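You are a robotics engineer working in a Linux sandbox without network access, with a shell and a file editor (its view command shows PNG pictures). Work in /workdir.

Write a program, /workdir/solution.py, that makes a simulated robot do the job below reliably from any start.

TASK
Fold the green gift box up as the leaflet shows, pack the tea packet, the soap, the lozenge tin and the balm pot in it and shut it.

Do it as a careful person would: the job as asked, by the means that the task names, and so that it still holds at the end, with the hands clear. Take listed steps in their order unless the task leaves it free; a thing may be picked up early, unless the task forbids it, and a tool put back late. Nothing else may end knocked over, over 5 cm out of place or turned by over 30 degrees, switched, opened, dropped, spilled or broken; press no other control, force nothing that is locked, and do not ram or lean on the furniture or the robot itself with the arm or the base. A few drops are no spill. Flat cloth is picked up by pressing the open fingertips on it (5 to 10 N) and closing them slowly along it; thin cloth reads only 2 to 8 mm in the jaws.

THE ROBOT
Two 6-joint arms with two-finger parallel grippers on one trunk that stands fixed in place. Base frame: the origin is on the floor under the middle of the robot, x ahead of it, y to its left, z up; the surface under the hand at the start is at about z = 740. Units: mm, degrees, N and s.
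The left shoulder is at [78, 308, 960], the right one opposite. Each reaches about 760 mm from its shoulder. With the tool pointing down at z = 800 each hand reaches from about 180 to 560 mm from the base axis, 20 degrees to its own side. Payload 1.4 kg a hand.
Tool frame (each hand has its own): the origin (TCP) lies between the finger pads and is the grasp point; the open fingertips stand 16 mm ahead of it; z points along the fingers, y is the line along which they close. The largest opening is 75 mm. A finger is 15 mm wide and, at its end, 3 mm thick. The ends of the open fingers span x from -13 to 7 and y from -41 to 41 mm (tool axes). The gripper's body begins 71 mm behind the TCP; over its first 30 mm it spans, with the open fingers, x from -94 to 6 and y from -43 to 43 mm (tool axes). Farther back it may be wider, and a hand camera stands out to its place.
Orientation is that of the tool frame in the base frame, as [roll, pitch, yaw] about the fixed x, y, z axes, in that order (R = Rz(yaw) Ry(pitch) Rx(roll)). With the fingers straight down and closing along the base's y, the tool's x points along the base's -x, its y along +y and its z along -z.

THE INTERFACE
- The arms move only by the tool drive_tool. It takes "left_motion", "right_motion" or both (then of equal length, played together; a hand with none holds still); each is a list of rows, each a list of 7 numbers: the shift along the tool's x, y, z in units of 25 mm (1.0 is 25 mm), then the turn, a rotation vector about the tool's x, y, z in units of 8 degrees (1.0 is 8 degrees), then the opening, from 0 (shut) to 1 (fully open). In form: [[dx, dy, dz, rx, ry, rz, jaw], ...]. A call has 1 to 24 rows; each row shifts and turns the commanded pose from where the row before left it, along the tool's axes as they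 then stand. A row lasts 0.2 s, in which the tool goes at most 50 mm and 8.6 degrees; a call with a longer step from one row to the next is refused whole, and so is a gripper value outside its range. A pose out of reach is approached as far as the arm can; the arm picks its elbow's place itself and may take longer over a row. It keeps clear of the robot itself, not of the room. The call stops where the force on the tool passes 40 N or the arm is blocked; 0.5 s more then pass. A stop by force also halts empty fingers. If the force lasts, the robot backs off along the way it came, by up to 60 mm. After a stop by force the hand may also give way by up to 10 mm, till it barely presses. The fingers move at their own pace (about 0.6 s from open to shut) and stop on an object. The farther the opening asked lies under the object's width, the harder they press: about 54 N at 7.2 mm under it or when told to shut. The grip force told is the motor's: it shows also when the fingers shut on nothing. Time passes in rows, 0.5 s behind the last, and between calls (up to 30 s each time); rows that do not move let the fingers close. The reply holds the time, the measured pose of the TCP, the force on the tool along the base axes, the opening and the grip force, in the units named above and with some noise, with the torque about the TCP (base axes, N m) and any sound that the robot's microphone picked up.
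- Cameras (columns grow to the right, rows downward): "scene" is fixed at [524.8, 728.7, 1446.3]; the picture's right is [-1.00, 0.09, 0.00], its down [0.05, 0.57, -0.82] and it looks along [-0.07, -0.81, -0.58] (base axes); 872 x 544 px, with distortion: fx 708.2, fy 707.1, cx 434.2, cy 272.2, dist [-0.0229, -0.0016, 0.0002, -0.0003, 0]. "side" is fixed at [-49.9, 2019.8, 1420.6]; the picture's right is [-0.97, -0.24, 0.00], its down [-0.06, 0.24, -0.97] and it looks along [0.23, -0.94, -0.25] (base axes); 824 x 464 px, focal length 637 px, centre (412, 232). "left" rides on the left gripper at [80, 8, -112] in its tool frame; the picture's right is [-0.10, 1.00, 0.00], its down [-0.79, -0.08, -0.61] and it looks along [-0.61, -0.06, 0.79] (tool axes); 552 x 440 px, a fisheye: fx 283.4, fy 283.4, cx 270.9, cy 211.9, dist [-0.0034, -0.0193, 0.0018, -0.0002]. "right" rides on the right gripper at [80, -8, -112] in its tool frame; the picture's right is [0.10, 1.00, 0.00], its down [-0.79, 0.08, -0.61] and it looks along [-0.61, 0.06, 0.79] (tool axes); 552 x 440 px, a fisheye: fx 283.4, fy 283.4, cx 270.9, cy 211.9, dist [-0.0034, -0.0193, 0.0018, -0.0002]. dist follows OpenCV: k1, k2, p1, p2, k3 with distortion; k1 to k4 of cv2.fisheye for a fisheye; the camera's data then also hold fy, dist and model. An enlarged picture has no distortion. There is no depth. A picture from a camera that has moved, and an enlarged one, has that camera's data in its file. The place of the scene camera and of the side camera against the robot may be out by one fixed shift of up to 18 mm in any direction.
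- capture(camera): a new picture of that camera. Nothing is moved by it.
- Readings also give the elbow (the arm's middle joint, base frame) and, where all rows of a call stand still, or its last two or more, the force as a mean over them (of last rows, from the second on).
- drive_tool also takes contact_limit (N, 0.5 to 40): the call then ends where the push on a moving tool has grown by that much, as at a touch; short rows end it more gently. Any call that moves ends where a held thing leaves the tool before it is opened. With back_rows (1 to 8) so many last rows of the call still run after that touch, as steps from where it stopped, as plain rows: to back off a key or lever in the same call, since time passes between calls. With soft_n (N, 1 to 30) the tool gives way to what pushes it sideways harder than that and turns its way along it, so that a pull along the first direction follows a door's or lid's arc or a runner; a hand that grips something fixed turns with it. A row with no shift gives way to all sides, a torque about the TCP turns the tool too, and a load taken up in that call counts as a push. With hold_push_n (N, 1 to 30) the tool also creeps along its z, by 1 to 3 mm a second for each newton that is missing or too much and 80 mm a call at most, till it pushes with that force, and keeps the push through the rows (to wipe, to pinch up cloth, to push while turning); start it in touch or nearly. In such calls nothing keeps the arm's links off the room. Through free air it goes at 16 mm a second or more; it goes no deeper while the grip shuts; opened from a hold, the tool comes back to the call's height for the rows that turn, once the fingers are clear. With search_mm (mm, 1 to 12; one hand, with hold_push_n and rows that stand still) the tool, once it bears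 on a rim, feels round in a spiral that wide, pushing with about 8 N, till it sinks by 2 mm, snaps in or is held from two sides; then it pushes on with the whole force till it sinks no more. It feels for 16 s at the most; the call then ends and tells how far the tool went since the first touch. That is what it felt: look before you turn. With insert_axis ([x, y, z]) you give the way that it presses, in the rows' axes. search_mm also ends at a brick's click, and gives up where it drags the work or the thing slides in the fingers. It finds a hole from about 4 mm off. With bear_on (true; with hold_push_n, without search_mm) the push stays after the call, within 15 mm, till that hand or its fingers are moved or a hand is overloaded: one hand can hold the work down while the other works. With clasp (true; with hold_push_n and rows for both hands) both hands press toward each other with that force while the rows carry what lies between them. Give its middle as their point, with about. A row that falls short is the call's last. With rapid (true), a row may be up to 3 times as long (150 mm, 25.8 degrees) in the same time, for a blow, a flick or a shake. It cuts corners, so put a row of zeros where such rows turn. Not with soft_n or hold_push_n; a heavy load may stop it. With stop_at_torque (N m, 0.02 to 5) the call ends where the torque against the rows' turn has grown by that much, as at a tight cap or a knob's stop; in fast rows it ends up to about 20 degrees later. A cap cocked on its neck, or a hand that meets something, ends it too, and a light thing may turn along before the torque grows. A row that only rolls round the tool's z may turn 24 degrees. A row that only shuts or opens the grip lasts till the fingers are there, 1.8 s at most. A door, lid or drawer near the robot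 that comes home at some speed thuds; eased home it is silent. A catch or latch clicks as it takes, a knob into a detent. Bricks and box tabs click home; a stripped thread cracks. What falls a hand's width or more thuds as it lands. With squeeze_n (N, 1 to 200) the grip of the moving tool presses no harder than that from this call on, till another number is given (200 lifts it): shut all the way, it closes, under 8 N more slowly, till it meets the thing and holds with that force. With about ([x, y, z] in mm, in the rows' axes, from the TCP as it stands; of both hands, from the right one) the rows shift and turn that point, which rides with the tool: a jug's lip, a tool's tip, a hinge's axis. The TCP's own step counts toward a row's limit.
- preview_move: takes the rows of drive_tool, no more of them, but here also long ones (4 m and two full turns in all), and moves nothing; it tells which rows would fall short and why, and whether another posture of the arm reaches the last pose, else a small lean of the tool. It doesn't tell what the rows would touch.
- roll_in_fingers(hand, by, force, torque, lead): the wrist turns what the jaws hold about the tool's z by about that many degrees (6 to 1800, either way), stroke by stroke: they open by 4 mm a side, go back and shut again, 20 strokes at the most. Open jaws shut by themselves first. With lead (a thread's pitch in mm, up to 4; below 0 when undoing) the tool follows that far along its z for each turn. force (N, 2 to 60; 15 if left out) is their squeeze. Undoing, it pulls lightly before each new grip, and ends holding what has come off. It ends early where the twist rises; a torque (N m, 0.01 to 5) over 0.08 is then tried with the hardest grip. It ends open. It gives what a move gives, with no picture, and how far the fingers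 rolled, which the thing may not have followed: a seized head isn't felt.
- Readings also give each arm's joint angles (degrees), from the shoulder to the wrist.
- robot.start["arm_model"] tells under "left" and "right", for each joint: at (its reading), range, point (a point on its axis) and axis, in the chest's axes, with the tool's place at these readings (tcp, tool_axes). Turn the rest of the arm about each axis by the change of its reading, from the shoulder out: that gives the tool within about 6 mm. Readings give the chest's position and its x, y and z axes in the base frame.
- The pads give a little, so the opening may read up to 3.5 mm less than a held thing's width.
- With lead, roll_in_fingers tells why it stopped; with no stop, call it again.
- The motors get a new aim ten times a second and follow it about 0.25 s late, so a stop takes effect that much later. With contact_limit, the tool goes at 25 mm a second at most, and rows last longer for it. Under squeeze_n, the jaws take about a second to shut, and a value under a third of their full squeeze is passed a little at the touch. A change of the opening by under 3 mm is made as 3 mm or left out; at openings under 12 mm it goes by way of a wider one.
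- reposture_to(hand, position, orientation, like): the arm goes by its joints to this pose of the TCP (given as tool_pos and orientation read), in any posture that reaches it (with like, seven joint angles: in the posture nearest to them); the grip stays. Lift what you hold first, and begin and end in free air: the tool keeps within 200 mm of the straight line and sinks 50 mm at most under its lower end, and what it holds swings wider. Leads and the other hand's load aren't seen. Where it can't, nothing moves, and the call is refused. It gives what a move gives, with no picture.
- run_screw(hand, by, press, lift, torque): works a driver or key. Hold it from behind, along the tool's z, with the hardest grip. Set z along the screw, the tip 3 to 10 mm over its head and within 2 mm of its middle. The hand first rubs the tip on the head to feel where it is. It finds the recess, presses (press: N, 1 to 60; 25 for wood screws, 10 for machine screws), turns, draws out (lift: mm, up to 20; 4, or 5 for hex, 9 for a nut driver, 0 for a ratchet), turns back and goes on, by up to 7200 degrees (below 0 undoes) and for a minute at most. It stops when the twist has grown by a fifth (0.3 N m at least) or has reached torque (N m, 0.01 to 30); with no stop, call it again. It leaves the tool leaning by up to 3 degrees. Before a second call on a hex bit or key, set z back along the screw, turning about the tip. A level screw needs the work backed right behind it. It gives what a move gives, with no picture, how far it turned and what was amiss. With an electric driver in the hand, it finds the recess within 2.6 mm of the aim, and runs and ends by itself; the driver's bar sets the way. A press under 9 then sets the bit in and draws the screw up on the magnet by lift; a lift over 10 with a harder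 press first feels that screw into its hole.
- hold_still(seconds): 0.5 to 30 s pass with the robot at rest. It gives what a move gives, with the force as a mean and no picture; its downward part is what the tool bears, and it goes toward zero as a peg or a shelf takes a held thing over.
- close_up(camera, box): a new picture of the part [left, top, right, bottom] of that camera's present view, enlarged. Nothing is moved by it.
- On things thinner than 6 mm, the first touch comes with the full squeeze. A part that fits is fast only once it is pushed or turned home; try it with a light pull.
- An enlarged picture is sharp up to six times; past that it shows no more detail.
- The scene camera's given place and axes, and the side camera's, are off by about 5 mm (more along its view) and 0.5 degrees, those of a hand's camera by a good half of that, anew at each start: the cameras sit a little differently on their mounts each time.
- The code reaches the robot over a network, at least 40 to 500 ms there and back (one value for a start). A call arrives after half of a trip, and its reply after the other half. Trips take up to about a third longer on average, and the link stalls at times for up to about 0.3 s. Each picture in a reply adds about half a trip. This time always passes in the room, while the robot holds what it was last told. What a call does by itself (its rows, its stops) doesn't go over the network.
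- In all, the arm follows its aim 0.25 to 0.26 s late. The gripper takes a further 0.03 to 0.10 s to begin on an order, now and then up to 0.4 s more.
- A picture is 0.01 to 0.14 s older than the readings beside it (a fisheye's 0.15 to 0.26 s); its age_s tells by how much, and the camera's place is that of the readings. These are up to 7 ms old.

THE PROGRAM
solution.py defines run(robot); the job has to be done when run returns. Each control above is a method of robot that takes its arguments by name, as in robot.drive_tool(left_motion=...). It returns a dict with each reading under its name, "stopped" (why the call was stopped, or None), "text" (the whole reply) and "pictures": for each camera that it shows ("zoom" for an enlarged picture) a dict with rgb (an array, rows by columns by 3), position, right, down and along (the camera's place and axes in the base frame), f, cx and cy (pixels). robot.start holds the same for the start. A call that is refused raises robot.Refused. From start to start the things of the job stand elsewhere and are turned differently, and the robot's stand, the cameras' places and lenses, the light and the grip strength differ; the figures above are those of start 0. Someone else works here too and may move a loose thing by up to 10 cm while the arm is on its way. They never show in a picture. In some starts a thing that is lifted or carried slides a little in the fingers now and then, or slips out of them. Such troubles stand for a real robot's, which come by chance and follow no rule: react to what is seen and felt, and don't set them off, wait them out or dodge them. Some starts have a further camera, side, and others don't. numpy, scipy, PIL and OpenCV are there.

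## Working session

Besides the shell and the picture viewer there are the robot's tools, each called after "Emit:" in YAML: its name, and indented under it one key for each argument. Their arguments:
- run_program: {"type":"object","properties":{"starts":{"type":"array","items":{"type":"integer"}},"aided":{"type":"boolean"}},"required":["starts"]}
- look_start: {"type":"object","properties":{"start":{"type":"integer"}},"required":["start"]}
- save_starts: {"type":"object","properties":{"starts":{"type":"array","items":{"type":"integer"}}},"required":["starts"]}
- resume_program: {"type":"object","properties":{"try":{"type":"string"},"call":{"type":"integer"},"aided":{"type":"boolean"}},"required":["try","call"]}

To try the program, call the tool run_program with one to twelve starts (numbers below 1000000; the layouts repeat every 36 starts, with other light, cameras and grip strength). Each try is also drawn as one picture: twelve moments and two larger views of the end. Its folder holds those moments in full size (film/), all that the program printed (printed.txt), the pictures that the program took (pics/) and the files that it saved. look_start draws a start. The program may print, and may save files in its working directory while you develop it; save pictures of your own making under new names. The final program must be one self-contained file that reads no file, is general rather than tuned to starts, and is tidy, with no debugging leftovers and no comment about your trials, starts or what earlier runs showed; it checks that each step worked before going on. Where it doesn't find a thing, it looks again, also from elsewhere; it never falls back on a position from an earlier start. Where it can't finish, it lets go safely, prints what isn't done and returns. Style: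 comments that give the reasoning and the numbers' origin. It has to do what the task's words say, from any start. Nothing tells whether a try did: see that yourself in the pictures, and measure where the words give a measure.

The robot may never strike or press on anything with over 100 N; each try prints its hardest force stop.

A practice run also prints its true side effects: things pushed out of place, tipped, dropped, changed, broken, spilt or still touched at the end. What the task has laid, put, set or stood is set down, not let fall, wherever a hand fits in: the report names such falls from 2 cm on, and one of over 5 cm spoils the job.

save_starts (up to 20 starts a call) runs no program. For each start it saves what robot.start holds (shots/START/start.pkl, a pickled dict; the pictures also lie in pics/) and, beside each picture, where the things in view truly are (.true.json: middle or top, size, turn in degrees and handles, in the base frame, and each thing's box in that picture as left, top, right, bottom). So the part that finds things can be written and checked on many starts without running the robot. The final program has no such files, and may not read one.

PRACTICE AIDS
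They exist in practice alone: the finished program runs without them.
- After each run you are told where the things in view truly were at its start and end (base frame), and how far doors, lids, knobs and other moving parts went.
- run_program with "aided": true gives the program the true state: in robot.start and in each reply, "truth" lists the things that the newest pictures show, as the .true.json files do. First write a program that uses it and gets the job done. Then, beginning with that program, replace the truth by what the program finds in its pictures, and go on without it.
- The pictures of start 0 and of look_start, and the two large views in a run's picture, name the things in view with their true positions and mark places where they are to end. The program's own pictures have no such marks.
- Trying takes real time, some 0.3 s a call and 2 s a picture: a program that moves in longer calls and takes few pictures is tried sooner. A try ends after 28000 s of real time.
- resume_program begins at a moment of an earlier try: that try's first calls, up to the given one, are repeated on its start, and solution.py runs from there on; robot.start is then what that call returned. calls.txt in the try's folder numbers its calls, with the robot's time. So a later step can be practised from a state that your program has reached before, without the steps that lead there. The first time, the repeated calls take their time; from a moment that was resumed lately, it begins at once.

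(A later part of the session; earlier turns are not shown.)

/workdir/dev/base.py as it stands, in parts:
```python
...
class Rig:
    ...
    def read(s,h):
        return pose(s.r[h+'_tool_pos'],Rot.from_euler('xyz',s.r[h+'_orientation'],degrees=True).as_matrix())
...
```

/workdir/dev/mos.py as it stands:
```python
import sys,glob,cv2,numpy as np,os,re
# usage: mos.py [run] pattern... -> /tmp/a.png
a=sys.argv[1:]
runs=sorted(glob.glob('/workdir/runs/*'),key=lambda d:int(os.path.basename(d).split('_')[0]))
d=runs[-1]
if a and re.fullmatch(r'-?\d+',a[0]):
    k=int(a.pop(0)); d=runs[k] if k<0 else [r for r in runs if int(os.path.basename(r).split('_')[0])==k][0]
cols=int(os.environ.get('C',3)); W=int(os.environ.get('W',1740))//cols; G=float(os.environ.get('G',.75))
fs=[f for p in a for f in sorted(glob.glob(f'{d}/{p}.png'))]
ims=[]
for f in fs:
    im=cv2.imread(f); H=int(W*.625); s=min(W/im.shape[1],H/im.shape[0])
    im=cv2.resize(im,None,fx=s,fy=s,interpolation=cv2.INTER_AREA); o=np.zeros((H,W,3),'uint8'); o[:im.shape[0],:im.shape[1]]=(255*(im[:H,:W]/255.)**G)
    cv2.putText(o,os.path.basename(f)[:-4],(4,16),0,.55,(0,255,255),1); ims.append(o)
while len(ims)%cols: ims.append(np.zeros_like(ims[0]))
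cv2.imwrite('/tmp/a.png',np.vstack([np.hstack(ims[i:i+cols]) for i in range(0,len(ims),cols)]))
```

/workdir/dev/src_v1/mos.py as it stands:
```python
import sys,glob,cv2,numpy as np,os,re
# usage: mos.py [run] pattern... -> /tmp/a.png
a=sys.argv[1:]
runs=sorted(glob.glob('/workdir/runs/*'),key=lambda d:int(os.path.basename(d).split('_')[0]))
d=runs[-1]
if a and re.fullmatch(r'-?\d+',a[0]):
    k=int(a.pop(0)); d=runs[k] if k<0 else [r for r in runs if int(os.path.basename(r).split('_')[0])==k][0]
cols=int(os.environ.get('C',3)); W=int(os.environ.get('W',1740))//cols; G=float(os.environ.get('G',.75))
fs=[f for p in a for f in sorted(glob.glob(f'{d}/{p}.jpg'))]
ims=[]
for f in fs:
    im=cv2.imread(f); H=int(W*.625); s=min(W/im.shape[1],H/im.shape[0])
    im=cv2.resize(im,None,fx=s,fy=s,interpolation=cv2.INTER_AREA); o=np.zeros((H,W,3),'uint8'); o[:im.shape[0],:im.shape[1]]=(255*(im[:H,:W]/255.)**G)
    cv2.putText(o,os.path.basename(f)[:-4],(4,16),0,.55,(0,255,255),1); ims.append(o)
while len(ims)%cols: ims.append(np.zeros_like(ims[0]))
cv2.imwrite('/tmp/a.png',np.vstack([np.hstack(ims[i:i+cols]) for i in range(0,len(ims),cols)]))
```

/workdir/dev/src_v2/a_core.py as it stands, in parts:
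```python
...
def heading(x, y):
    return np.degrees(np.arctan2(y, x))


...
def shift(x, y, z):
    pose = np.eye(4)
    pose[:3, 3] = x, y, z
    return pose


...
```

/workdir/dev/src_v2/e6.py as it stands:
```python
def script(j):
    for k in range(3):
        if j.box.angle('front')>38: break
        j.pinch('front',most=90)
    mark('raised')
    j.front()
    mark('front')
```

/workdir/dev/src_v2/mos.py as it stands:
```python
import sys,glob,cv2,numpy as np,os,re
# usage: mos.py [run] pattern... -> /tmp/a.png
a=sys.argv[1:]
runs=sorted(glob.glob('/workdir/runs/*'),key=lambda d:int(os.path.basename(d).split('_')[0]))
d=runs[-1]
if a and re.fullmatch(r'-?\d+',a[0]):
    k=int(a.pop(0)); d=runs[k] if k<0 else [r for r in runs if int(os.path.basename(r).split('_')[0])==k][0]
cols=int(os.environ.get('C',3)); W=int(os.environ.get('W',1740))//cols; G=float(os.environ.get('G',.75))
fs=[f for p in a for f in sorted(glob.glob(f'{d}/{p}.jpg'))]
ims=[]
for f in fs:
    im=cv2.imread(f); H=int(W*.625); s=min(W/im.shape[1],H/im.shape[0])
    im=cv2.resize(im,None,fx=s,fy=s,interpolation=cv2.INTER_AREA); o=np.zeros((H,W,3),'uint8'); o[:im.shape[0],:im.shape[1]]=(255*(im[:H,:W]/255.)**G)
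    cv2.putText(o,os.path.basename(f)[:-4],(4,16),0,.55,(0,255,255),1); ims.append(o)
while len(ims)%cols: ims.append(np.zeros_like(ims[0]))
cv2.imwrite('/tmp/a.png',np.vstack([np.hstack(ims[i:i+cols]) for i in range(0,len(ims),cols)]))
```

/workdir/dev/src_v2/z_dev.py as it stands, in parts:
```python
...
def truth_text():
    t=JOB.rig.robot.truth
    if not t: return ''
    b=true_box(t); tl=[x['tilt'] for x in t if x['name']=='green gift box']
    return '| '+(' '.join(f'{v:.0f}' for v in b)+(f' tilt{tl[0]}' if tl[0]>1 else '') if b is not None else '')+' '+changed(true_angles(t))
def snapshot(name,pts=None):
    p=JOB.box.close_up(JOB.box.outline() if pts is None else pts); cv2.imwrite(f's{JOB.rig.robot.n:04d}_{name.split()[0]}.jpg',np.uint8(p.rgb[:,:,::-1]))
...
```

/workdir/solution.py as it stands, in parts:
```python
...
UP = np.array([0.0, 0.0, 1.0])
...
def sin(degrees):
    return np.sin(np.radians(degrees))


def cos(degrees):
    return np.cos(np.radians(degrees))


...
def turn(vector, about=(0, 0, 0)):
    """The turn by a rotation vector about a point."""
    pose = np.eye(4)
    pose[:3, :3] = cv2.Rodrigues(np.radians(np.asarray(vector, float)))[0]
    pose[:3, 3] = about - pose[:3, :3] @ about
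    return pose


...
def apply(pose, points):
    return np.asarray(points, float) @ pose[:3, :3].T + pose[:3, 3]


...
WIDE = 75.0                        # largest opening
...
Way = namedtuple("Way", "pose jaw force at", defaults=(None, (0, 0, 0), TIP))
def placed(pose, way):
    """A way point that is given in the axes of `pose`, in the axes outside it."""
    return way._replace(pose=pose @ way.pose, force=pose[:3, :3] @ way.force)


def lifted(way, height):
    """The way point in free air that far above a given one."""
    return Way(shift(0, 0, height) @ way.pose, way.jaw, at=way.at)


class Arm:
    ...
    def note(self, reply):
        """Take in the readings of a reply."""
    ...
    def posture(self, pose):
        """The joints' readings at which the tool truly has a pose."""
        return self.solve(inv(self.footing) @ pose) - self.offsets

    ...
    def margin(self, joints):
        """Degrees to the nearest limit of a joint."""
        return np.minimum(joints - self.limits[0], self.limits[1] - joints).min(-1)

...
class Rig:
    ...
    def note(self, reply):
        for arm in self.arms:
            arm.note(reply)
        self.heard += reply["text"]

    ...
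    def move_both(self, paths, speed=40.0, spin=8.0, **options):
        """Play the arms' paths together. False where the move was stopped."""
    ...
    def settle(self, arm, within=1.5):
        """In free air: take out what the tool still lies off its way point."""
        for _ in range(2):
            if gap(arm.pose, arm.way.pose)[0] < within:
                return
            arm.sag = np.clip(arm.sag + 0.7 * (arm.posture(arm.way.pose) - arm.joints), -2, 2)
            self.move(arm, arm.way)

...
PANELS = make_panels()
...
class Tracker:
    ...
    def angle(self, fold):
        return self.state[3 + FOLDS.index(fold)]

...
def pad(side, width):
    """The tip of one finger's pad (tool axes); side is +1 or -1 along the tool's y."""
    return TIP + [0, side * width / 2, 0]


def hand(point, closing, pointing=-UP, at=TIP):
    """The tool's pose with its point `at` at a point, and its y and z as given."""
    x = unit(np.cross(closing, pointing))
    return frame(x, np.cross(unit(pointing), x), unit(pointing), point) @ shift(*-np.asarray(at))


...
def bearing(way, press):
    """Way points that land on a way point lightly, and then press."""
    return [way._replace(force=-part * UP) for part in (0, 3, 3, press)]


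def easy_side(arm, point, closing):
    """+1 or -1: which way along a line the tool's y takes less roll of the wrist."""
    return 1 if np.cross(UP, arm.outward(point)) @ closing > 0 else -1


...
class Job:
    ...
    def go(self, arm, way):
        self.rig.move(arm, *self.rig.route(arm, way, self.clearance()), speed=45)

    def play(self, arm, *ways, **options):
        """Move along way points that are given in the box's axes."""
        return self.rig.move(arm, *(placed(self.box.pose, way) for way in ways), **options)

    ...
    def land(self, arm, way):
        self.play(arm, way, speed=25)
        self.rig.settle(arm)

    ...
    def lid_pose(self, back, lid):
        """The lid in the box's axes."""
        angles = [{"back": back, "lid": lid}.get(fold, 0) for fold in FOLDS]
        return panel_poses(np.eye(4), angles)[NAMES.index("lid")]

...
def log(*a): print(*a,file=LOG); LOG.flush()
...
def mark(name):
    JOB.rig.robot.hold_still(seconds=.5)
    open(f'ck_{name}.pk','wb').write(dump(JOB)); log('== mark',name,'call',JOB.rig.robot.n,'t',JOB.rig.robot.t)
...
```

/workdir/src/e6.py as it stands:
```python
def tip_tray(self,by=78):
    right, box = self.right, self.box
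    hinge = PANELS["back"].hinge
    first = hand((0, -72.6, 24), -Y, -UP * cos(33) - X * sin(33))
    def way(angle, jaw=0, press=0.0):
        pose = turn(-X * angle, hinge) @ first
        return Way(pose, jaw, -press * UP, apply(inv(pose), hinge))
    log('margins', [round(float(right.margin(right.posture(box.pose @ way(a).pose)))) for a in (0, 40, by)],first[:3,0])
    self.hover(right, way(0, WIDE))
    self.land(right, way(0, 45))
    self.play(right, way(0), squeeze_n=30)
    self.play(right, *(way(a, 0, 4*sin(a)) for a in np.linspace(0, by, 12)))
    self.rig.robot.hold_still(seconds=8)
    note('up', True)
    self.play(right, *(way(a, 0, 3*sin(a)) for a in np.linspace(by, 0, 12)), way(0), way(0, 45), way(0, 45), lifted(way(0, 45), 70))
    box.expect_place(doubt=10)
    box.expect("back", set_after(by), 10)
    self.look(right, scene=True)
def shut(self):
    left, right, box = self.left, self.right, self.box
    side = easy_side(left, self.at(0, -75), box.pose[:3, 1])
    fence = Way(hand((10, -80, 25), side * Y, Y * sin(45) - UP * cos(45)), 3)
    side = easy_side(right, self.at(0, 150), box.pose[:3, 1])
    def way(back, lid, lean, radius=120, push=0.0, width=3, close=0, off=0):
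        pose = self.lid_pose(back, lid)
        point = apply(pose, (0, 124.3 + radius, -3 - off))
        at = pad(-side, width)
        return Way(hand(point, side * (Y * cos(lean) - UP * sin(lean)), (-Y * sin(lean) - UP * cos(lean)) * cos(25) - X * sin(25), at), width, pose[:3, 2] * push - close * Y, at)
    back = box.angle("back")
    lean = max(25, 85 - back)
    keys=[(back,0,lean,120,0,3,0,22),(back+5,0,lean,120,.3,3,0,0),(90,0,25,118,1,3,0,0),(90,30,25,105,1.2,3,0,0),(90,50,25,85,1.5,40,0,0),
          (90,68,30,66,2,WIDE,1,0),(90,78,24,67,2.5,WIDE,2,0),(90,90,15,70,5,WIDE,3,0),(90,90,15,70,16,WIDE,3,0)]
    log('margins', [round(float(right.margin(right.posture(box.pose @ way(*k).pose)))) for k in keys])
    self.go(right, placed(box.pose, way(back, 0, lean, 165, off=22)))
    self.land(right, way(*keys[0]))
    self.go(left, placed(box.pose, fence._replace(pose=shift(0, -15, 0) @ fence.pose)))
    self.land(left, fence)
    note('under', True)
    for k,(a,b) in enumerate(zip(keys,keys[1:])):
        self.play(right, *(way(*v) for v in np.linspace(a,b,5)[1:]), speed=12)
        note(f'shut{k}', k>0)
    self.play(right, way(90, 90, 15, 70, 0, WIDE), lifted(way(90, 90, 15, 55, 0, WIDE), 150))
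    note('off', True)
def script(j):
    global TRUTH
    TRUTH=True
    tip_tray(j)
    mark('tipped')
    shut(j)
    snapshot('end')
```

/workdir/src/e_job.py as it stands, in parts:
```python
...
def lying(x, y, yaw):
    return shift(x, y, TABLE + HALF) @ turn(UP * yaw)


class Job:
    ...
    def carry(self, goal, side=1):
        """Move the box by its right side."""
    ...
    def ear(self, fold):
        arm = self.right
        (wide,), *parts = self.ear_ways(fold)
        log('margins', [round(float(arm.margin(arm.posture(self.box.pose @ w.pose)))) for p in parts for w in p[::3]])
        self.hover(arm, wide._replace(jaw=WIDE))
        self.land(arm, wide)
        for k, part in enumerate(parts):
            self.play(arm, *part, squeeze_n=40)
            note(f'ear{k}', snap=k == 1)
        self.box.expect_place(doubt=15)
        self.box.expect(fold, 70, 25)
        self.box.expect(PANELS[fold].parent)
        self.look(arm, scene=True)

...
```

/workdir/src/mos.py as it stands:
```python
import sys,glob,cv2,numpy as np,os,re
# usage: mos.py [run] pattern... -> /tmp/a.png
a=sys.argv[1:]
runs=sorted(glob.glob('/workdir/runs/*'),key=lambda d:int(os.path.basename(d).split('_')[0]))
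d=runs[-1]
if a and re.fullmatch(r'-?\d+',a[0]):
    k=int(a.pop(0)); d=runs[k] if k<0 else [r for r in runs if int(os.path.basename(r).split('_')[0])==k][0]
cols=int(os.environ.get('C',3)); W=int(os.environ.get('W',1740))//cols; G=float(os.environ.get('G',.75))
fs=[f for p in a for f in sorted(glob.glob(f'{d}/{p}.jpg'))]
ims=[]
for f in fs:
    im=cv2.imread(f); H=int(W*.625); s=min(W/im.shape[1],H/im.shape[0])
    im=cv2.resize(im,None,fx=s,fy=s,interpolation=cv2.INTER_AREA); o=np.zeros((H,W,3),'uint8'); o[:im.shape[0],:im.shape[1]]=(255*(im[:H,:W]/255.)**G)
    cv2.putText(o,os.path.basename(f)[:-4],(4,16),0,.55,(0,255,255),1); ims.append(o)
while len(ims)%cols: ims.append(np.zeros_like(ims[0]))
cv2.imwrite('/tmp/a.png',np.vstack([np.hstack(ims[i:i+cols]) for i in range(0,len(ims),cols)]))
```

Emit:
resume_program:
  try: "044_start6"
  call: 598
  aided: true

```text
start 6: the program ran to its end; ended at 1147 s after 41 calls; force stops 0; side effects: none; picture: runs/046_start6/film.png
truly, at the start (base frame, mm): green gift box middle [497.0, -212.0, 741.0], turned 171.0 degrees; tea packet middle [379.0, 76.0, 758.0], turned -97.0 degrees; green gift box inside top [497.0, -214.0, 742.0], turned 171.0 degrees; soap middle [395.0, 170.0, 758.0], turned -97.0 degrees; lozenge tin middle [478.0, 156.0, 757.0], turned -97.0 degrees; balm pot middle [462.0, 62.0, 757.0], turned -99.0 degrees; green gift box right side middle [388.0, -195.0, 741.0], turned to 0.0 degrees (shut 90.0, open 0.0); green gift box right back ear middle [372.0, -293.0, 741.0], turned to 0.0 degrees (shut 90.0, open 0.0); goods board middle [429.0, 116.0, 744.0], turned -99.0 degrees; green gift box right front ear middle [404.0, -94.0, 741.0], turned to -0.0 degrees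 (shut 90.0, open 0.0); green gift box back wall middle [481.0, -311.0, 741.0], turned to -0.0 degrees (shut 90.0, open 0.0); green gift box right lid wing middle [365.0, -392.0, 741.0], turned to 0.0 degrees (shut 90.0, open 0.0); green gift box front wall middle [513.0, -113.0, 741.0], turned to -0.0 degrees (shut 90.0, open 0.0); green gift box wall top middle [517.0, -87.0, 741.0], turned to -0.0 degrees (shut 90.0, open 0.0); green gift box inner wall middle [521.0, -60.0, 741.0], turned to -0.0 degrees (shut 90.0, open 0.0); green gift box lid middle [466.0, -405.0, 741.0], turned to 0.0 degrees (shut 90.0, open 0.0)
truly, at the end (base frame, mm): green gift box middle [424.0, -201.0, 741.0], turned -176.0 degrees; tea packet middle [380.0, 77.0, 758.0], turned -97.0 degrees; green gift box inside top [424.0, -203.0, 742.0], turned -176.0 degrees; soap middle [395.0, 171.0, 758.0], turned -97.0 degrees; lozenge tin middle [478.0, 158.0, 757.0], turned -97.0 degrees; balm pot middle [463.0, 63.0, 757.0], turned -99.0 degrees; green gift box front wall middle [419.0, -126.0, 766.0], turned to 89.5 degrees (shut 90.0, open 0.0); green gift box inner wall middle [419.0, -132.0, 767.0], turned to 101.2 degrees (shut 90.0, open 0.0); green gift box wall top middle [419.0, -128.0, 790.0], turned to 77.8 degrees (shut 90.0, open 0.0); green gift box lid flap middle [428.0, -254.0, 907.0], turned to 100.6 degrees (shut 90.0, open 0.0); green gift box left front ear middle [476.0, -125.0, 766.0], turned to 89.6 degrees (shut 90.0, open 0.0); green gift box lid middle [430.0, -290.0, 847.0], turned to 55.4 degrees (shut 90.0, open 0.0); green gift box right side middle [338.0, -207.0, 766.0], turned to 89.6 degrees (shut 90.0, open 0.0); green gift box right lid wing middle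 [351.0, -277.0, 846.0], turned to 102.3 degrees (shut 90.0, open 0.0); green gift box left side middle [510.0, -195.0, 766.0], turned to 89.6 degrees (shut 90.0, open 0.0); green gift box left lid wing middle [507.0, -266.0, 846.0], turned to 102.2 degrees (shut 90.0, open 0.0)
truly, parts that move: green gift box right side turns from 90 (shut) to 0 (open) degrees: 0 at the start, 0 to 89.6 on the way, 89.6 at the end; green gift box right back ear turns from 90 (shut) to 0 (open) degrees: 0 at the start, 0 to 92.6 on the way, 89.4 at the end; green gift box right front ear turns from 90 (shut) to 0 (open) degrees: -0 at the start, -0 to 90 on the way, 89.6 at the end; green gift box back wall turns from 90 (shut) to 0 (open) degrees: -0 at the start, -0.1 to 90.6 on the way, 88.1 at the end; green gift box right lid wing turns from 90 (shut) to 0 (open) degrees: 0 at the start, 0 to 102.5 on the way, 102.3 at the end; green gift box front wall turns from 90 (shut) to 0 (open) degrees: -0 at the start, -0 to 90.6 on the way, 89.5 at the end; green gift box wall top turns from 90 (shut) to 0 (open) degrees: -0 at the start, -0 to 84.9 on the way, 77.8 at the end; green gift box inner wall turns from 90 (shut) to 0 (open) degrees: -0 at the start, -0 to 102.5 on the way, 101.2 at the end
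```

```bash
cd /workdir/src; ./lg; C=4 W=1600 python3 mos.py 's*'
```

```text
== runs/046_start6
margins [48, 41, 9] [ 0.8  0.  -0.5]
600  look r  57/63 414 -200 185 fro:87 top:87 inn:89 tuc:104 rs:89 rfe:78 rbe:82 rw:103 ls:88 lfe:85 lbe:74 lw:102  ERR inn:-6 rfe:-12
607 up r[-7,77,188] lag[7,-9,-38] F[1,-2,18] w12/34 | 423 -267 184 tilt77 fro:90 top:78 inn:102 bac:77 lid:23 rs:89 rfe:90 rbe:89 ls:89 lbe:89
610 seen | 419 -197 184 bac:31 rbe:84 lfe:90 lbe:84
610  look rs  169/264 417 -200 185 fro:87 top:87 inn:89 bac:41 tuc:104 rs:89 rfe:78 rbe:83 rw:103 ls:88 lfe:85 lbe:83 lw:95  ERR top:9 inn:-12 bac:10 rfe:-12 lfe:-5
== mark tipped call 611 t 1109.4
margins [29, 30, 50, 59, 54, 53, 51, 50, 50]
620 under r[-1,220,95] lag[1,-1,-3] F[-1,1,0] w3/0 | 420 -201 185 tuc:104 rw:102 lw:102
622 shut0 r[-0,194,118] lag[0,1,1] F[-3,4,-0] w3/0 | 420 -201 185 
624 shut1 r[1,76,166] lag[-1,2,1] F[-4,2,1] w3/0 | 419 -198 184 tilt2 lid:38
626 shut2 r[2,22,142] lag[-2,3,-1] F[1,0,1] w3/0 | 419 -197 185 lid:51
628 shut3 r[3,10,104] lag[-3,3,2] F[-0,0,2] w40/0 | 419 -197 184 bac:87 lid:57
630 shut4 r[4,4,92] lag[-4,12,-16] F[6,-2,11] w74/0 | 419 -197 184 bac:89 lid:92 rbe:90 lbe:90
632 shut5 r[5,-4,86] lag[-5,15,-20] F[2,1,12] w74/0 | 419 -197 184 bac:91 rbe:93 lbe:93
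634 shut6 r[5,-9,73] lag[-5,15,-21] F[4,1,21] w74/0 | 419 -197 184 
636 shut7 r[10,-5,62] lag[-10,11,-10] F[3,-4,29] w74/0 | 420 -197 184 bac:88 lid:95 tuc:101 rbe:89
638 off r[4,21,201] lag[-4,-1,0] F[1,-1,-4] w75/0 | 424 -201 184 lid:55
end 1145.7 real 132
```

View /tmp/a.png

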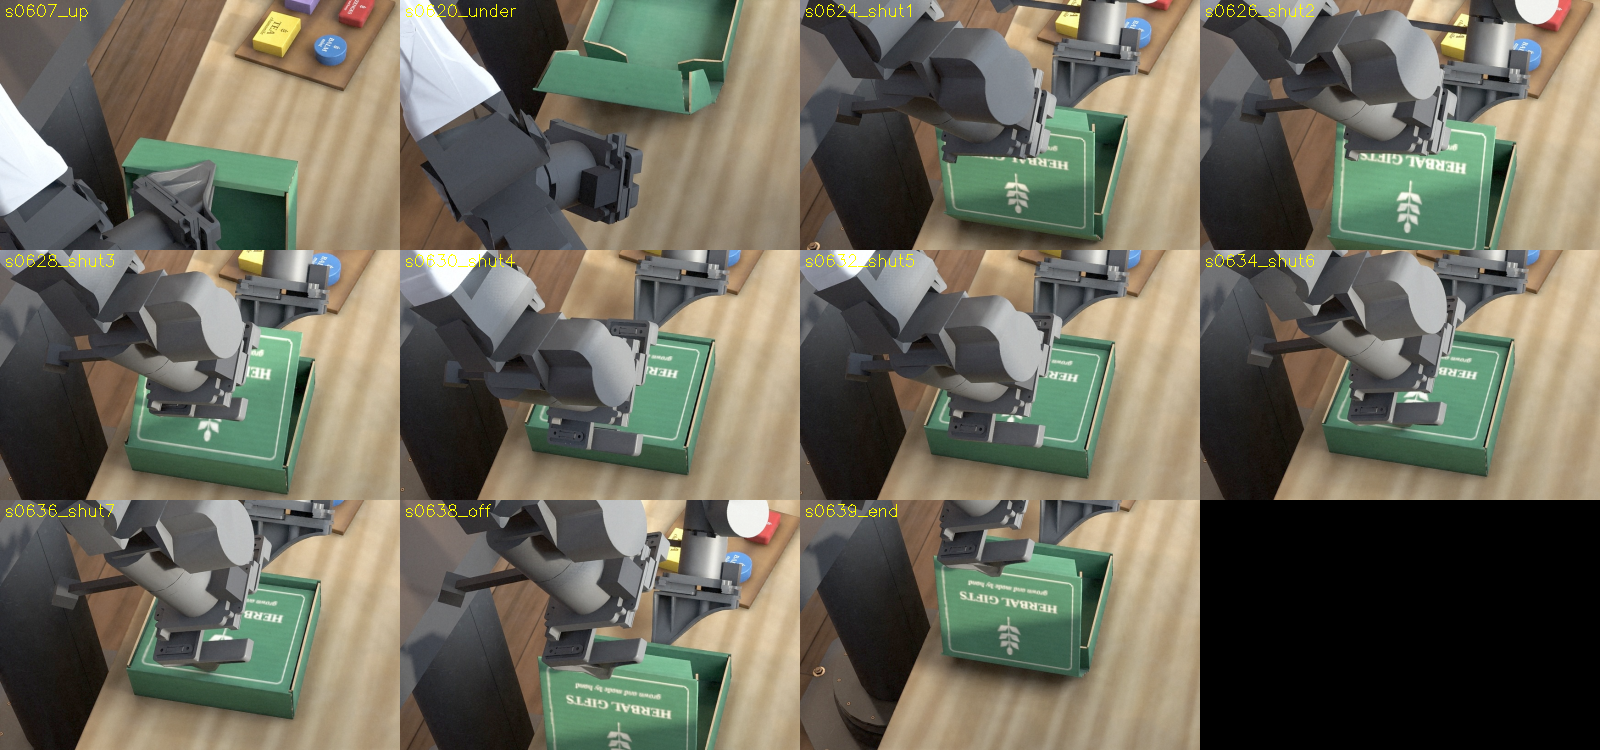

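```bash
cd /workdir/src
python3 - <<'E'
s=open('e6.py').read()
old=open('/workdir/runs/044_start6/solution.py').read()
fl=old[old.index('def flatten(self'):old.index('def tip_tray')]
s=fl+s[:s.index('def shut(self)')].replace('way(a, 0, 4*sin(a))','way(a, 0, 2*sin(a))').replace('way(a, 0, 3*sin(a))','way(a, 0, 1*sin(a))')+'''
def shut(self):
    left, right, box = self.left, self.right, self.box
    lside = easy_side(left, self.at(0, -75), box.pose[:3, 1])
    def finger(point,force=(0,0,0),lean=45): return Way(hand(point, lside * Y, Y * sin(lean) - UP * cos(lean)), 3, force)
    def tuck(lid,angle,push=0,radius=24,off=0):
        pose=self.lid_pose(88,lid)@turn(X*angle,PANELS['tuck'].hinge)
        return finger(apply(pose,(0,267.3+radius,-3-off)),pose[:3,2]*push)
    side = easy_side(right, self.at(0, 150), box.pose[:3, 1])
    def way(back, lid, lean, radius=120, push=0.0, close=0, off=0):
        pose = self.lid_pose(back, lid)
        point = apply(pose, (0, 124.3 + radius, -2 - off))
        at = pad(-side, WIDE)
        return Way(hand(point, side * (Y * cos(lean) - UP * sin(lean)), (-Y * sin(lean) - UP * cos(lean)) * cos(25) - X * sin(25), at), WIDE, pose[:3, 2] * push - close * Y, at)
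    back,lid,t = box.angle("back"),box.angle('lid'),box.angle('tuck')
    keys=[(back,lid,45,120,0,0,20),(back+5,lid,45,120,.3,0,0),(80,lid,40,100,1,0,0),(90,25,42,72,1.6,0,0),(90,52,42,68,1.8,0,0),
          (90,66,30,68,1.8,0.5,0)]
    log('margins', [round(float(right.margin(right.posture(box.pose @ way(*k).pose)))) for k in keys])
    self.go(right, placed(box.pose, way(back, lid, 45, 185, off=20)))
    self.land(right, way(*keys[0]))
    self.go(left, placed(box.pose, finger((0,-95,25))))
    self.land(left, finger((0,-80,25)))
    note('under', True)
    for k,(a,b) in enumerate(zip(keys,keys[1:])):
        self.play(right, *(way(*v) for v in np.linspace(a,b,5)[1:]), speed=12)
        note(f'shut{k}', k>2)
    self.play(left,finger((0,-120,50)),finger((0,-115,110)),tuck(67,t,off=12))
    self.rig.settle(left)
    note('ready',True,(left,right))
    B=box.pose
    def both(l,r): self.rig.move_both({left:[placed(B,w) for w in l],right:[placed(B,w) for w in r]},speed=8)
    both([tuck(67,a,2.5*(a-t)/(108-t)) for a in np.linspace(t,108,6)],[way(90,66,30,68,1.8,c) for c in np.linspace(.5,2.5,6)])
    note('pushed',True,(left,right))
    both([tuck(a,108,2.5) for a in np.linspace(67,81,6)],[way(90,a,30-(a-66)*.4,68,2,2.5) for a in np.linspace(66,80,6)])
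    note('in',True,(left,right))
    both([tuck(81,100),tuck(70,90,off=25)],[way(90,83,23,68,2.5,1.5)])
    note('out',True,(left,right))
    self.play(right,way(90,90,18,68,4,1),way(90,90,18,68,8,1),speed=8)
    note('down',True)
    self.play(left,finger((0,-58,70),lean=40),*bearing(finger((0,-58,52),lean=40),14),speed=10)
    self.rig.robot.hold_still(seconds=15)
    note('pressed',True,(left,right))
    self.play(right, way(90, 90, 18, 68), way(90, 90, 18, 58,off=8), lifted(way(90, 90, 15, 50), 150))
    self.play(left,finger((0,-58,52),lean=40),finger((0,-110,130),lean=40))
    note('off', True)
def script(j):
    global TRUTH
    TRUTH=True
    flatten(j,'right wing',1,3)
    flatten(j,'left wing',-1,3)
    mark('wings')
    tip_tray(j)
    mark('tipped')
    shut(j)
    j.rig.robot.hold_still(seconds=30)
    note('end',True)
'''
open('e6.py','w').write(s)
E
./lg 040 | grep -B4 "mark left"; ./mk e6.py 040 left
```

```text
524 tilted 24 w54 r[-44,211,-0] lag[-2,-1,1] F[2,-4,20] w40/0 | 419 -189 176 lw:100
526 peak 126 r[-42,209,-2] lag[-5,1,3] F[-1,-2,19] w29/0 | 419 -189 176 lw:119
529 seen | 419 -190 176 lw:63
529  look rs  245/270 416 -194 176 fro:87 top:87 inn:89 tuc:57 rs:89 rfe:78 rbe:82 rw:76 ls:89 lfe:85 lbe:74 lw:65  ERR top:3
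== mark left call 530 t 819.2
resume 040_start6 530
```

Emit:
resume_program:
  try: "040_start6"
  call: 530
  aided: true

```text
start 6: the program ran to its end; ended at 992 s after 77 calls; force stops 0; side effects: none; picture: runs/047_start6/film.png
truly, at the start (base frame, mm): green gift box middle [497.0, -212.0, 741.0], turned 171.0 degrees; tea packet middle [379.0, 76.0, 758.0], turned -97.0 degrees; green gift box inside top [497.0, -214.0, 742.0], turned 171.0 degrees; soap middle [395.0, 170.0, 758.0], turned -97.0 degrees; lozenge tin middle [478.0, 156.0, 757.0], turned -97.0 degrees; balm pot middle [462.0, 62.0, 757.0], turned -99.0 degrees; green gift box right side middle [388.0, -195.0, 741.0], turned to 0.0 degrees (shut 90.0, open 0.0); green gift box right back ear middle [372.0, -293.0, 741.0], turned to 0.0 degrees (shut 90.0, open 0.0); goods board middle [429.0, 116.0, 744.0], turned -99.0 degrees; green gift box right front ear middle [404.0, -94.0, 741.0], turned to -0.0 degrees (shut 90.0, open 0.0); green gift box back wall middle [481.0, -311.0, 741.0], turned to -0.0 degrees (shut 90.0, open 0.0); green gift box right lid wing middle [365.0, -392.0, 741.0], turned to 0.0 degrees (shut 90.0, open 0.0); green gift box front wall middle [513.0, -113.0, 741.0], turned to -0.0 degrees (shut 90.0, open 0.0); green gift box wall top middle [517.0, -87.0, 741.0], turned to -0.0 degrees (shut 90.0, open 0.0); green gift box inner wall middle [521.0, -60.0, 741.0], turned to -0.0 degrees (shut 90.0, open 0.0); green gift box lid middle [466.0, -405.0, 741.0], turned to 0.0 degrees (shut 90.0, open 0.0)
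truly, at the end (base frame, mm): green gift box middle [425.0, -205.0, 741.0], turned 176.0 degrees; tea packet middle [380.0, 77.0, 758.0], turned -97.0 degrees; green gift box inside top [425.0, -207.0, 742.0], turned 176.0 degrees; soap middle [395.0, 171.0, 758.0], turned -97.0 degrees; lozenge tin middle [478.0, 158.0, 757.0], turned -97.0 degrees; balm pot middle [463.0, 63.0, 757.0], turned -99.0 degrees; green gift box lid flap middle [420.0, -275.0, 931.0], turned to 39.4 degrees (shut 90.0, open 0.0); green gift box wall top middle [431.0, -132.0, 790.0], turned to 78.8 degrees (shut 90.0, open 0.0); green gift box lid middle [418.0, -301.0, 848.0], turned to 50.9 degrees (shut 90.0, open 0.0); green gift box right lid wing middle [341.0, -277.0, 848.0], turned to 99.9 degrees (shut 90.0, open 0.0); green gift box front wall middle [431.0, -130.0, 766.0], turned to 89.5 degrees (shut 90.0, open 0.0); green gift box inner wall middle [430.0, -136.0, 767.0], turned to 100.2 degrees (shut 90.0, open 0.0); green gift box left lid wing middle [499.0, -289.0, 848.0], turned to 99.4 degrees (shut 90.0, open 0.0); green gift box right front ear middle [373.0, -128.0, 766.0], turned to 89.6 degrees (shut 90.0, open 0.0); green gift box left front ear middle [488.0, -137.0, 766.0], turned to 89.6 degrees (shut 90.0, open 0.0); green gift box right back ear middle [360.0, -275.0, 766.0], turned to 86.2 degrees (shut 90.0, open 0.0)
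truly, parts that move: green gift box right side turns from 90 (shut) to 0 (open) degrees: 0 at the start, 0 to 89.3 on the way, 88.9 at the end; green gift box right back ear turns from 90 (shut) to 0 (open) degrees: 0 at the start, 0 to 90.1 on the way, 86.2 at the end; green gift box right front ear turns from 90 (shut) to 0 (open) degrees: -0 at the start, -0 to 90 on the way, 89.6 at the end; green gift box back wall turns from 90 (shut) to 0 (open) degrees: -0 at the start, -0.1 to 90.5 on the way, 87.1 at the end; green gift box right lid wing turns from 90 (shut) to 0 (open) degrees: 0 at the start, 0 to 172 on the way, 99.9 at the end; green gift box front wall turns from 90 (shut) to 0 (open) degrees: -0 at the start, -0 to 90.6 on the way, 89.5 at the end; green gift box wall top turns from 90 (shut) to 0 (open) degrees: -0 at the start, -0 to 84.8 on the way, 78.8 at the end; green gift box inner wall turns from 90 (shut) to 0 (open) degrees: -0 at the start, -0 to 101.1 on the way, 100.2 at the end
```

```bash
cd /workdir/src; X=' look ' ./lg; C=4 W=1600 python3 mos.py 's*'
```

```text
== runs/047_start6
margin [25, 26] [0. 1. 0.]
541 flat r[43,210,5] lag[1,0,-3] F[-0,0,19] w22/0 | 418 -190 176 inn:95 tuc:55 rs:89 rbe:82 rw:172 ls:89 lbe:74 lw:63
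544 seen | 418 -190 176 rfe:90 rw:101
margin [27, 26] [0. 1. 0.]
554 flat r[-45,207,2] lag[0,3,-1] F[3,-0,18] w22/0 | 418 -190 176 lw:172
557 seen | 418 -190 176 top:84 lw:100
== mark wings call 558 t 869.2
margins [54, 37, 14] [ 0.8  0.  -0.5]
566 up r[-10,76,187] lag[10,-7,-37] F[1,1,18] w12/33 | 422 -262 175 tilt76 fro:90 top:79 inn:101 bac:71 rbe:88 lfe:90 lbe:88
569 seen | 419 -193 176 bac:27 rbe:83 lbe:83
== mark tipped call 570 t 899.8
margins [39, 39, 45, 45, 46, 45]
577 under r[0,217,96] lag[-0,-0,-0] F[-1,2,-1] w75/0 | 419 -195 176 lid:22
579 shut0 r[-1,193,123] lag[1,-0,-2] F[-2,2,-3] w75/0 | 419 -196 176 lid:26
581 shut1 r[2,101,151] lag[-2,3,-5] F[-5,4,-0] w75/0 | 418 -195 175 bac:55 lid:39
583 shut2 r[2,42,118] lag[-2,5,-3] F[-1,2,3] w75/0 | 418 -195 175 bac:73 lid:54 rbe:88 lbe:88
585 shut3 r[-1,19,105] lag[1,4,-13] F[1,2,8] w75/0 | 420 -195 176 bac:90 lid:46 rbe:90 lbe:90
587 shut4 r[-1,9,92] lag[1,5,-14] F[2,2,8] w75/0 | 420 -195 176 lid:58
591 ready l[-1,-80,99] lag[1,1,1] F[2,-3,-0] w4/0 r[-1,9,93] lag[1,5,-14] F[1,1,8] w75/0 | 420 -195 176 tuc:60
593 pushed l[-0,-59,81] lag[0,1,5] F[10,-8,-1] w4/0 r[-1,8,93] lag[1,7,-15] F[1,3,5] w75/0 | 420 -194 176 tuc:102
595 in l[-2,-56,62] lag[2,-7,-10] F[-5,1,2] w4/0 r[-5,2,86] lag[5,7,-24] F[5,5,17] w74/0 | 423 -191 177 lid:62 tuc:108
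597 out l[0,-93,87] lag[-0,3,4] F[-5,4,-2] w4/0 r[-7,-0,83] lag[7,8,-25] F[5,3,16] w74/0 | 425 -190 177 lid:64 tuc:37
599 down r[-7,-1,75] lag[7,9,-24] F[5,3,25] w74/0 | 426 -190 177 bac:89 lid:70 tuc:15
602 pressed l[17,-88,-0] lag[-17,30,52] F[4,-3,9] w4/0 r[-9,9,69] lag[9,-2,-19] F[5,2,24] w74/0 | 429 -191 177 tilt13 bac:87 lid:89 tuc:38
605 off r[1,27,203] lag[-1,-1,-2] F[-0,0,-1] w75/0 | 425 -205 176 lid:51 rbe:86
607 end r[1,27,203] lag[-1,-1,-2] F[-0,0,-1] w75/0 | 425 -205 176 
end 991.6 real 275
```

View /tmp/a.png

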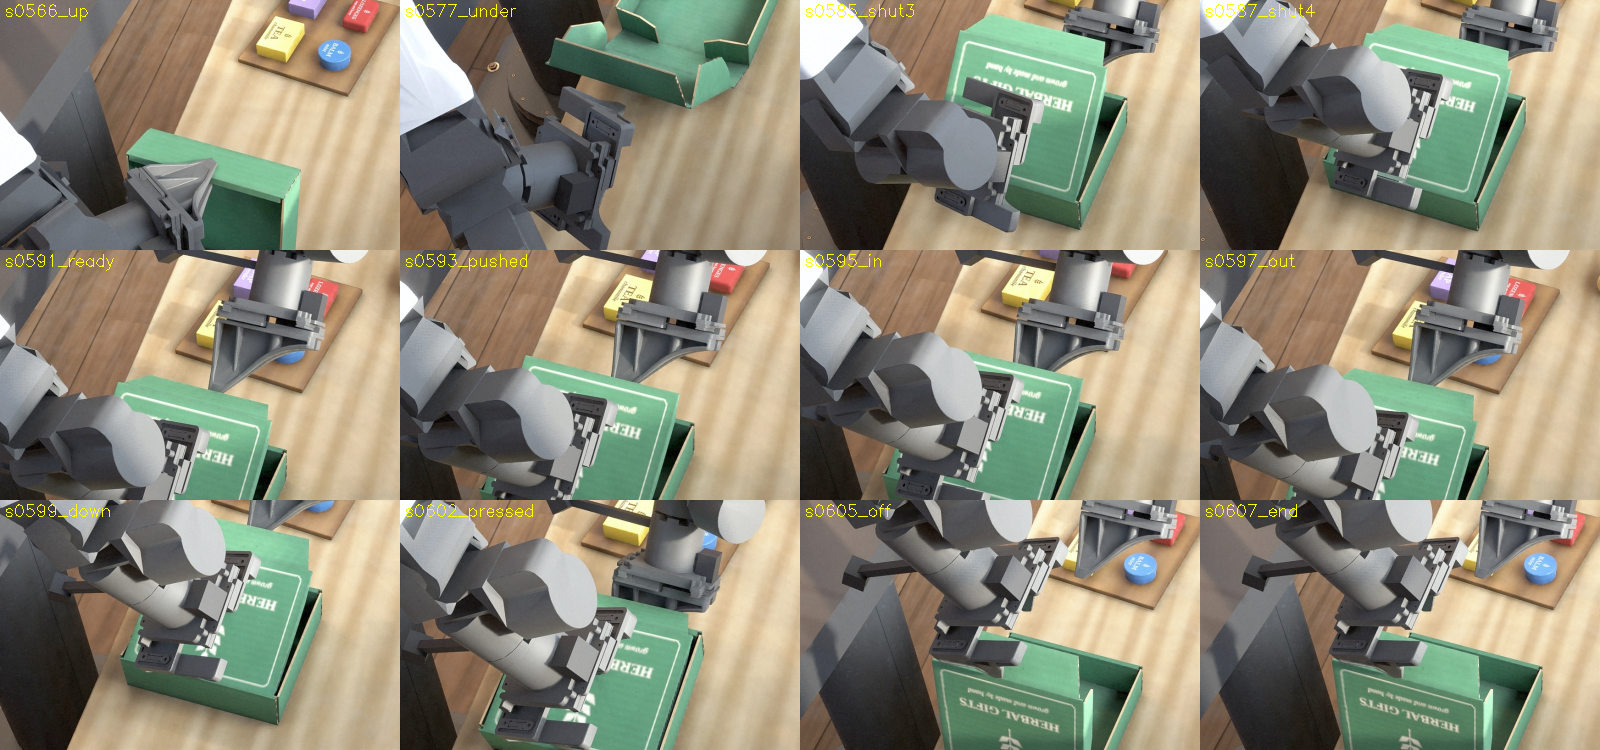

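```bash
cd /workdir/runs/047_start6; ls film pics | head -40; sed -n '560,570p' calls.txt | cut -c1-200
```

```text
film:
00_742s.png
01_781s.png
02_781s.png
03_825s.png
04_825s.png
05_869s.png
06_869s.png
07_917s.png
08_917s.png
09_992s.png
10_992s.png
11_992s.png

pics:
598_right.json
598_right.png
606_zoom.json
606_zoom.png
608_right.json
608_right.png
609_zoom.json
609_zoom.png
611_right.json
611_right.png
619_zoom.json
619_zoom.png
621_right.json
621_right.png
622_zoom.json
622_zoom.png
626_right.json
626_right.png
632_zoom.json
632_zoom.png
634_right.json
634_right.png
635_zoom.json
635_zoom.png
643_zoom.json
560 873.3 s capture
561 875.4 s drive_tool
562 876.9 s drive_tool
563 879.4 s drive_tool
564 882.7 s drive_tool
565 891.5 s hold_still
566 891.7 s close_up
567 896.4 s drive_tool
568 896.7 s capture
569 897.1 s close_up
570 899.8 s hold_still
```

View /workdir/runs/046_start6/film.png

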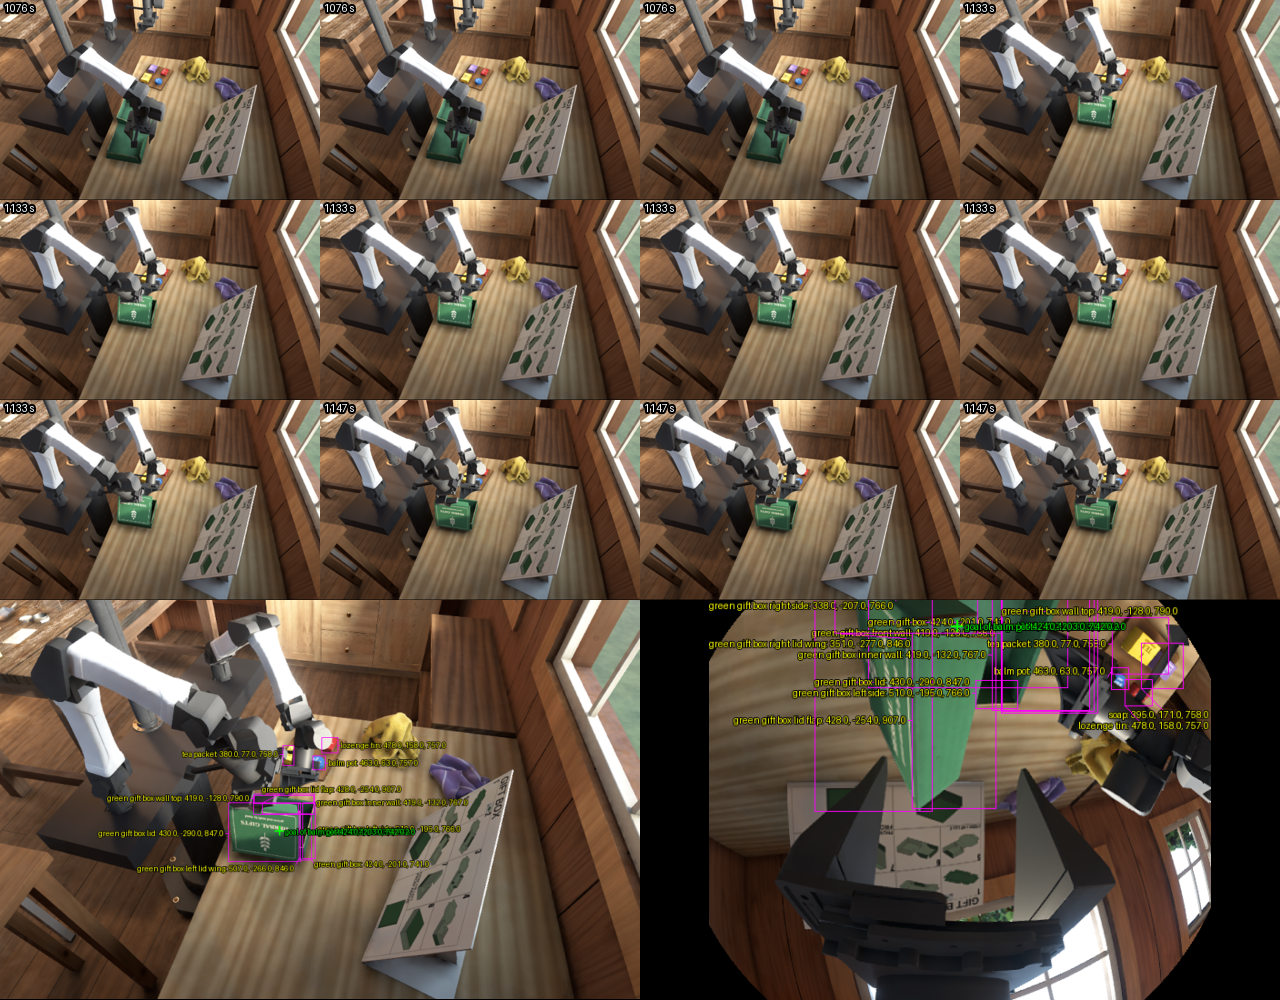

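```bash
cd /workdir/src
python3 - <<'E'
s=open('e_job.py').read()
s=s.replace("""            note(f'ear{k}', snap=k == 1)""","""            if k==1: self.rig.note(self.rig.robot.hold_still(seconds=12)); note('ear')""")
open('e_job.py','w').write(s)
s=open('e6.py').read()
s=s.replace("self.rig.robot.hold_still(seconds=8)\n    note('up', True)","note('up'); self.rig.robot.hold_still(seconds=8)")
a=s.index("    def way(back, lid, lean"); b=s.index("def script")
s=s[:a]+'''    def way(back, lid, radius=62, push=0.0, close=0, off=0):
        pose = self.lid_pose(back, lid)
        point = apply(pose, (0, 124.3 + radius, -2 - off))
        span = np.array([0,77,32]) - point
        lean, width = (min(50, heading(span[1], -span[2])), min(WIDE, np.linalg.norm(span)))
        at = pad(-side, width)
        return Way(hand(point, side * (Y * cos(lean) - UP * sin(lean)), (-Y * sin(lean) - UP * cos(lean)) * cos(25) - X * sin(25), at), width, pose[:3, 2] * push - close * Y, at)
    back,lid,t = box.angle("back"),box.angle('lid'),box.angle('tuck')
    keys=[(back,lid,120,0,0,20),(back+5,lid,120,.3,0,0),(85,lid,95,1,0,0),(90,25,65,1.6,0,0),(90,52,62,1.8,0,0),
          (90,66,62,1.8,0.5,0)]
    log('margins', [round(float(right.margin(right.posture(box.pose @ way(*k).pose)))) for k in keys])
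    self.go(right, placed(box.pose, way(back, lid, 185, off=20)))
    self.land(right, way(*keys[0]))
    self.go(left, placed(box.pose, finger((0,-95,25))))
    self.land(left, finger((0,-80,25)))
    note('under', True)
    for k,(a,b) in enumerate(zip(keys,keys[1:])):
        self.play(right, *(way(*v) for v in np.linspace(a,b,5)[1:]), speed=12)
        note(f'shut{k}', k>2)
    self.play(left,finger((0,-120,50)),finger((0,-115,110)),tuck(67,t,off=12))
    self.rig.settle(left)
    note('ready',True,(left,right))
    B=box.pose
    def both(l,r): self.rig.move_both({left:[placed(B,w) for w in l],right:[placed(B,w) for w in r]},speed=8)
    both([tuck(67,a,2.5*(a-t)/(105-t)) for a in np.linspace(t,105,6)],[way(90,66,62,1.8,c) for c in np.linspace(.5,2.5,6)])
    note('pushed',True,(left,right))
    both([tuck(a,105,2.5) for a in np.linspace(67,81,6)],[way(90,a,62,2,2.5) for a in np.linspace(66,84,6)])
    note('in',True,(left,right))
    both([tuck(81,97),tuck(70,90,off=25)],[way(90,86,62,2.5,1.5)])
    note('out',True,(left,right))
    self.play(right,way(90,90,62,4,2),way(90,90,62,8,2),speed=8)
    note('down',True)
    self.play(left,finger((0,-58,70),lean=30),*bearing(finger((0,-58,52),lean=30),8),speed=10)
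    self.rig.robot.hold_still(seconds=15)
    note('pressed',True,(left,right))
    w=way(90,90)
    self.play(right, w, Way(shift(0,10,8)@w.pose,WIDE), Way(shift(0,10,150)@w.pose,WIDE))
    self.play(left,finger((0,-58,52),lean=30),finger((0,-110,130),lean=30))
    note('off', True,left)
'''+'''
def script(j):
    global TRUTH
    TRUTH=True
    j.carry(lying(430,-215,200))
    for fold in ('right back ear','left back ear'): j.ear(fold)
    j.carry(lying(420,-190,178))
    mark('ears')
    tip_tray(j)
    mark('tipped')
    shut(j)
    j.rig.robot.hold_still(seconds=30)
    snapshot('end'); log(truth_text())
'''
open('e6.py','w').write(s)
E
./mk e6.py 047 wings
```

```text
resume 047_start6 558
```

Emit:
resume_program:
  try: "047_start6"
  call: 558
  aided: true

```text
start 6: the program ran to its end; ended at 1079 s after 83 calls; force stops 3, the hardest at 54 N; side effects: none; picture: runs/048_start6/film.png
truly, at the start (base frame, mm): green gift box middle [497.0, -212.0, 741.0], turned 171.0 degrees; tea packet middle [379.0, 76.0, 758.0], turned -97.0 degrees; green gift box inside top [497.0, -214.0, 742.0], turned 171.0 degrees; soap middle [395.0, 170.0, 758.0], turned -97.0 degrees; lozenge tin middle [478.0, 156.0, 757.0], turned -97.0 degrees; balm pot middle [462.0, 62.0, 757.0], turned -99.0 degrees; green gift box right side middle [388.0, -195.0, 741.0], turned to 0.0 degrees (shut 90.0, open 0.0); green gift box right back ear middle [372.0, -293.0, 741.0], turned to 0.0 degrees (shut 90.0, open 0.0); goods board middle [429.0, 116.0, 744.0], turned -99.0 degrees; green gift box right front ear middle [404.0, -94.0, 741.0], turned to -0.0 degrees (shut 90.0, open 0.0); green gift box back wall middle [481.0, -311.0, 741.0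], turned to -0.0 degrees (shut 90.0, open 0.0); green gift box right lid wing middle [365.0, -392.0, 741.0], turned to 0.0 degrees (shut 90.0, open 0.0); green gift box front wall middle [513.0, -113.0, 741.0], turned to -0.0 degrees (shut 90.0, open 0.0); green gift box wall top middle [517.0, -87.0, 741.0], turned to -0.0 degrees (shut 90.0, open 0.0); green gift box inner wall middle [521.0, -60.0, 741.0], turned to -0.0 degrees (shut 90.0, open 0.0); green gift box lid middle [466.0, -405.0, 741.0], turned to 0.0 degrees (shut 90.0, open 0.0)
truly, at the end (base frame, mm): green gift box middle [414.0, -126.0, 741.0], turned 177.0 degrees; tea packet middle [380.0, 77.0, 758.0], turned -97.0 degrees; green gift box inside top [414.0, -127.0, 742.0], turned 177.0 degrees; soap middle [395.0, 171.0, 758.0], turned -97.0 degrees; lozenge tin middle [478.0, 158.0, 757.0], turned -97.0 degrees; balm pot middle [463.0, 63.0, 757.0], turned -99.0 degrees; green gift box lid flap middle [410.0, -211.0, 901.0], turned to 68.5 degrees (shut 90.0, open 0.0); green gift box wall top middle [418.0, -53.0, 790.0], turned to 78.6 degrees (shut 90.0, open 0.0); green gift box lid middle [409.0, -239.0, 826.0], turned to 80.9 degrees (shut 90.0, open 0.0); green gift box inner wall middle [418.0, -56.0, 767.0], turned to 100.4 degrees (shut 90.0, open 0.0); green gift box front wall middle [418.0, -50.0, 766.0], turned to 89.5 degrees (shut 90.0, open 0.0); green gift box right front ear middle [361.0, -50.0, 766.0], turned to 89.9 degrees (shut 90.0, open 0.0); green gift box right lid wing middle [331.0, -217.0, 827.0], turned to 100.8 degrees (shut 90.0, open 0.0); green gift box left lid wing middle [488.0, -225.0, 827.0], turned to 100.4 degrees (shut 90.0, open 0.0); green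 gift box left side middle [501.0, -130.0, 766.0], turned to 88.6 degrees (shut 90.0, open 0.0); green gift box right side middle [328.0, -121.0, 766.0], turned to 88.6 degrees (shut 90.0, open 0.0)
truly, parts that move: green gift box right side turns from 90 (shut) to 0 (open) degrees: 0 at the start, 0 to 90 on the way, 88.6 at the end; green gift box right back ear turns from 90 (shut) to 0 (open) degrees: 0 at the start, 0 to 163.8 on the way, 163.8 at the end; green gift box right front ear turns from 90 (shut) to 0 (open) degrees: -0 at the start, -0 to 90 on the way, 89.9 at the end; green gift box back wall turns from 90 (shut) to 0 (open) degrees: -0 at the start, -0.8 to 34.8 on the way, 29.1 at the end; green gift box right lid wing turns from 90 (shut) to 0 (open) degrees: 0 at the start, 0 to 172 on the way, 100.8 at the end; green gift box front wall turns from 90 (shut) to 0 (open) degrees: -0 at the start, -0 to 90.6 on the way, 89.5 at the end; green gift box wall top turns from 90 (shut) to 0 (open) degrees: -0 at the start, -0 to 85.3 on the way, 78.6 at the end; green gift box inner wall turns from 90 (shut) to 0 (open) degrees: -0 at the start, -0 to 101.2 on the way, 100.4 at the end
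```

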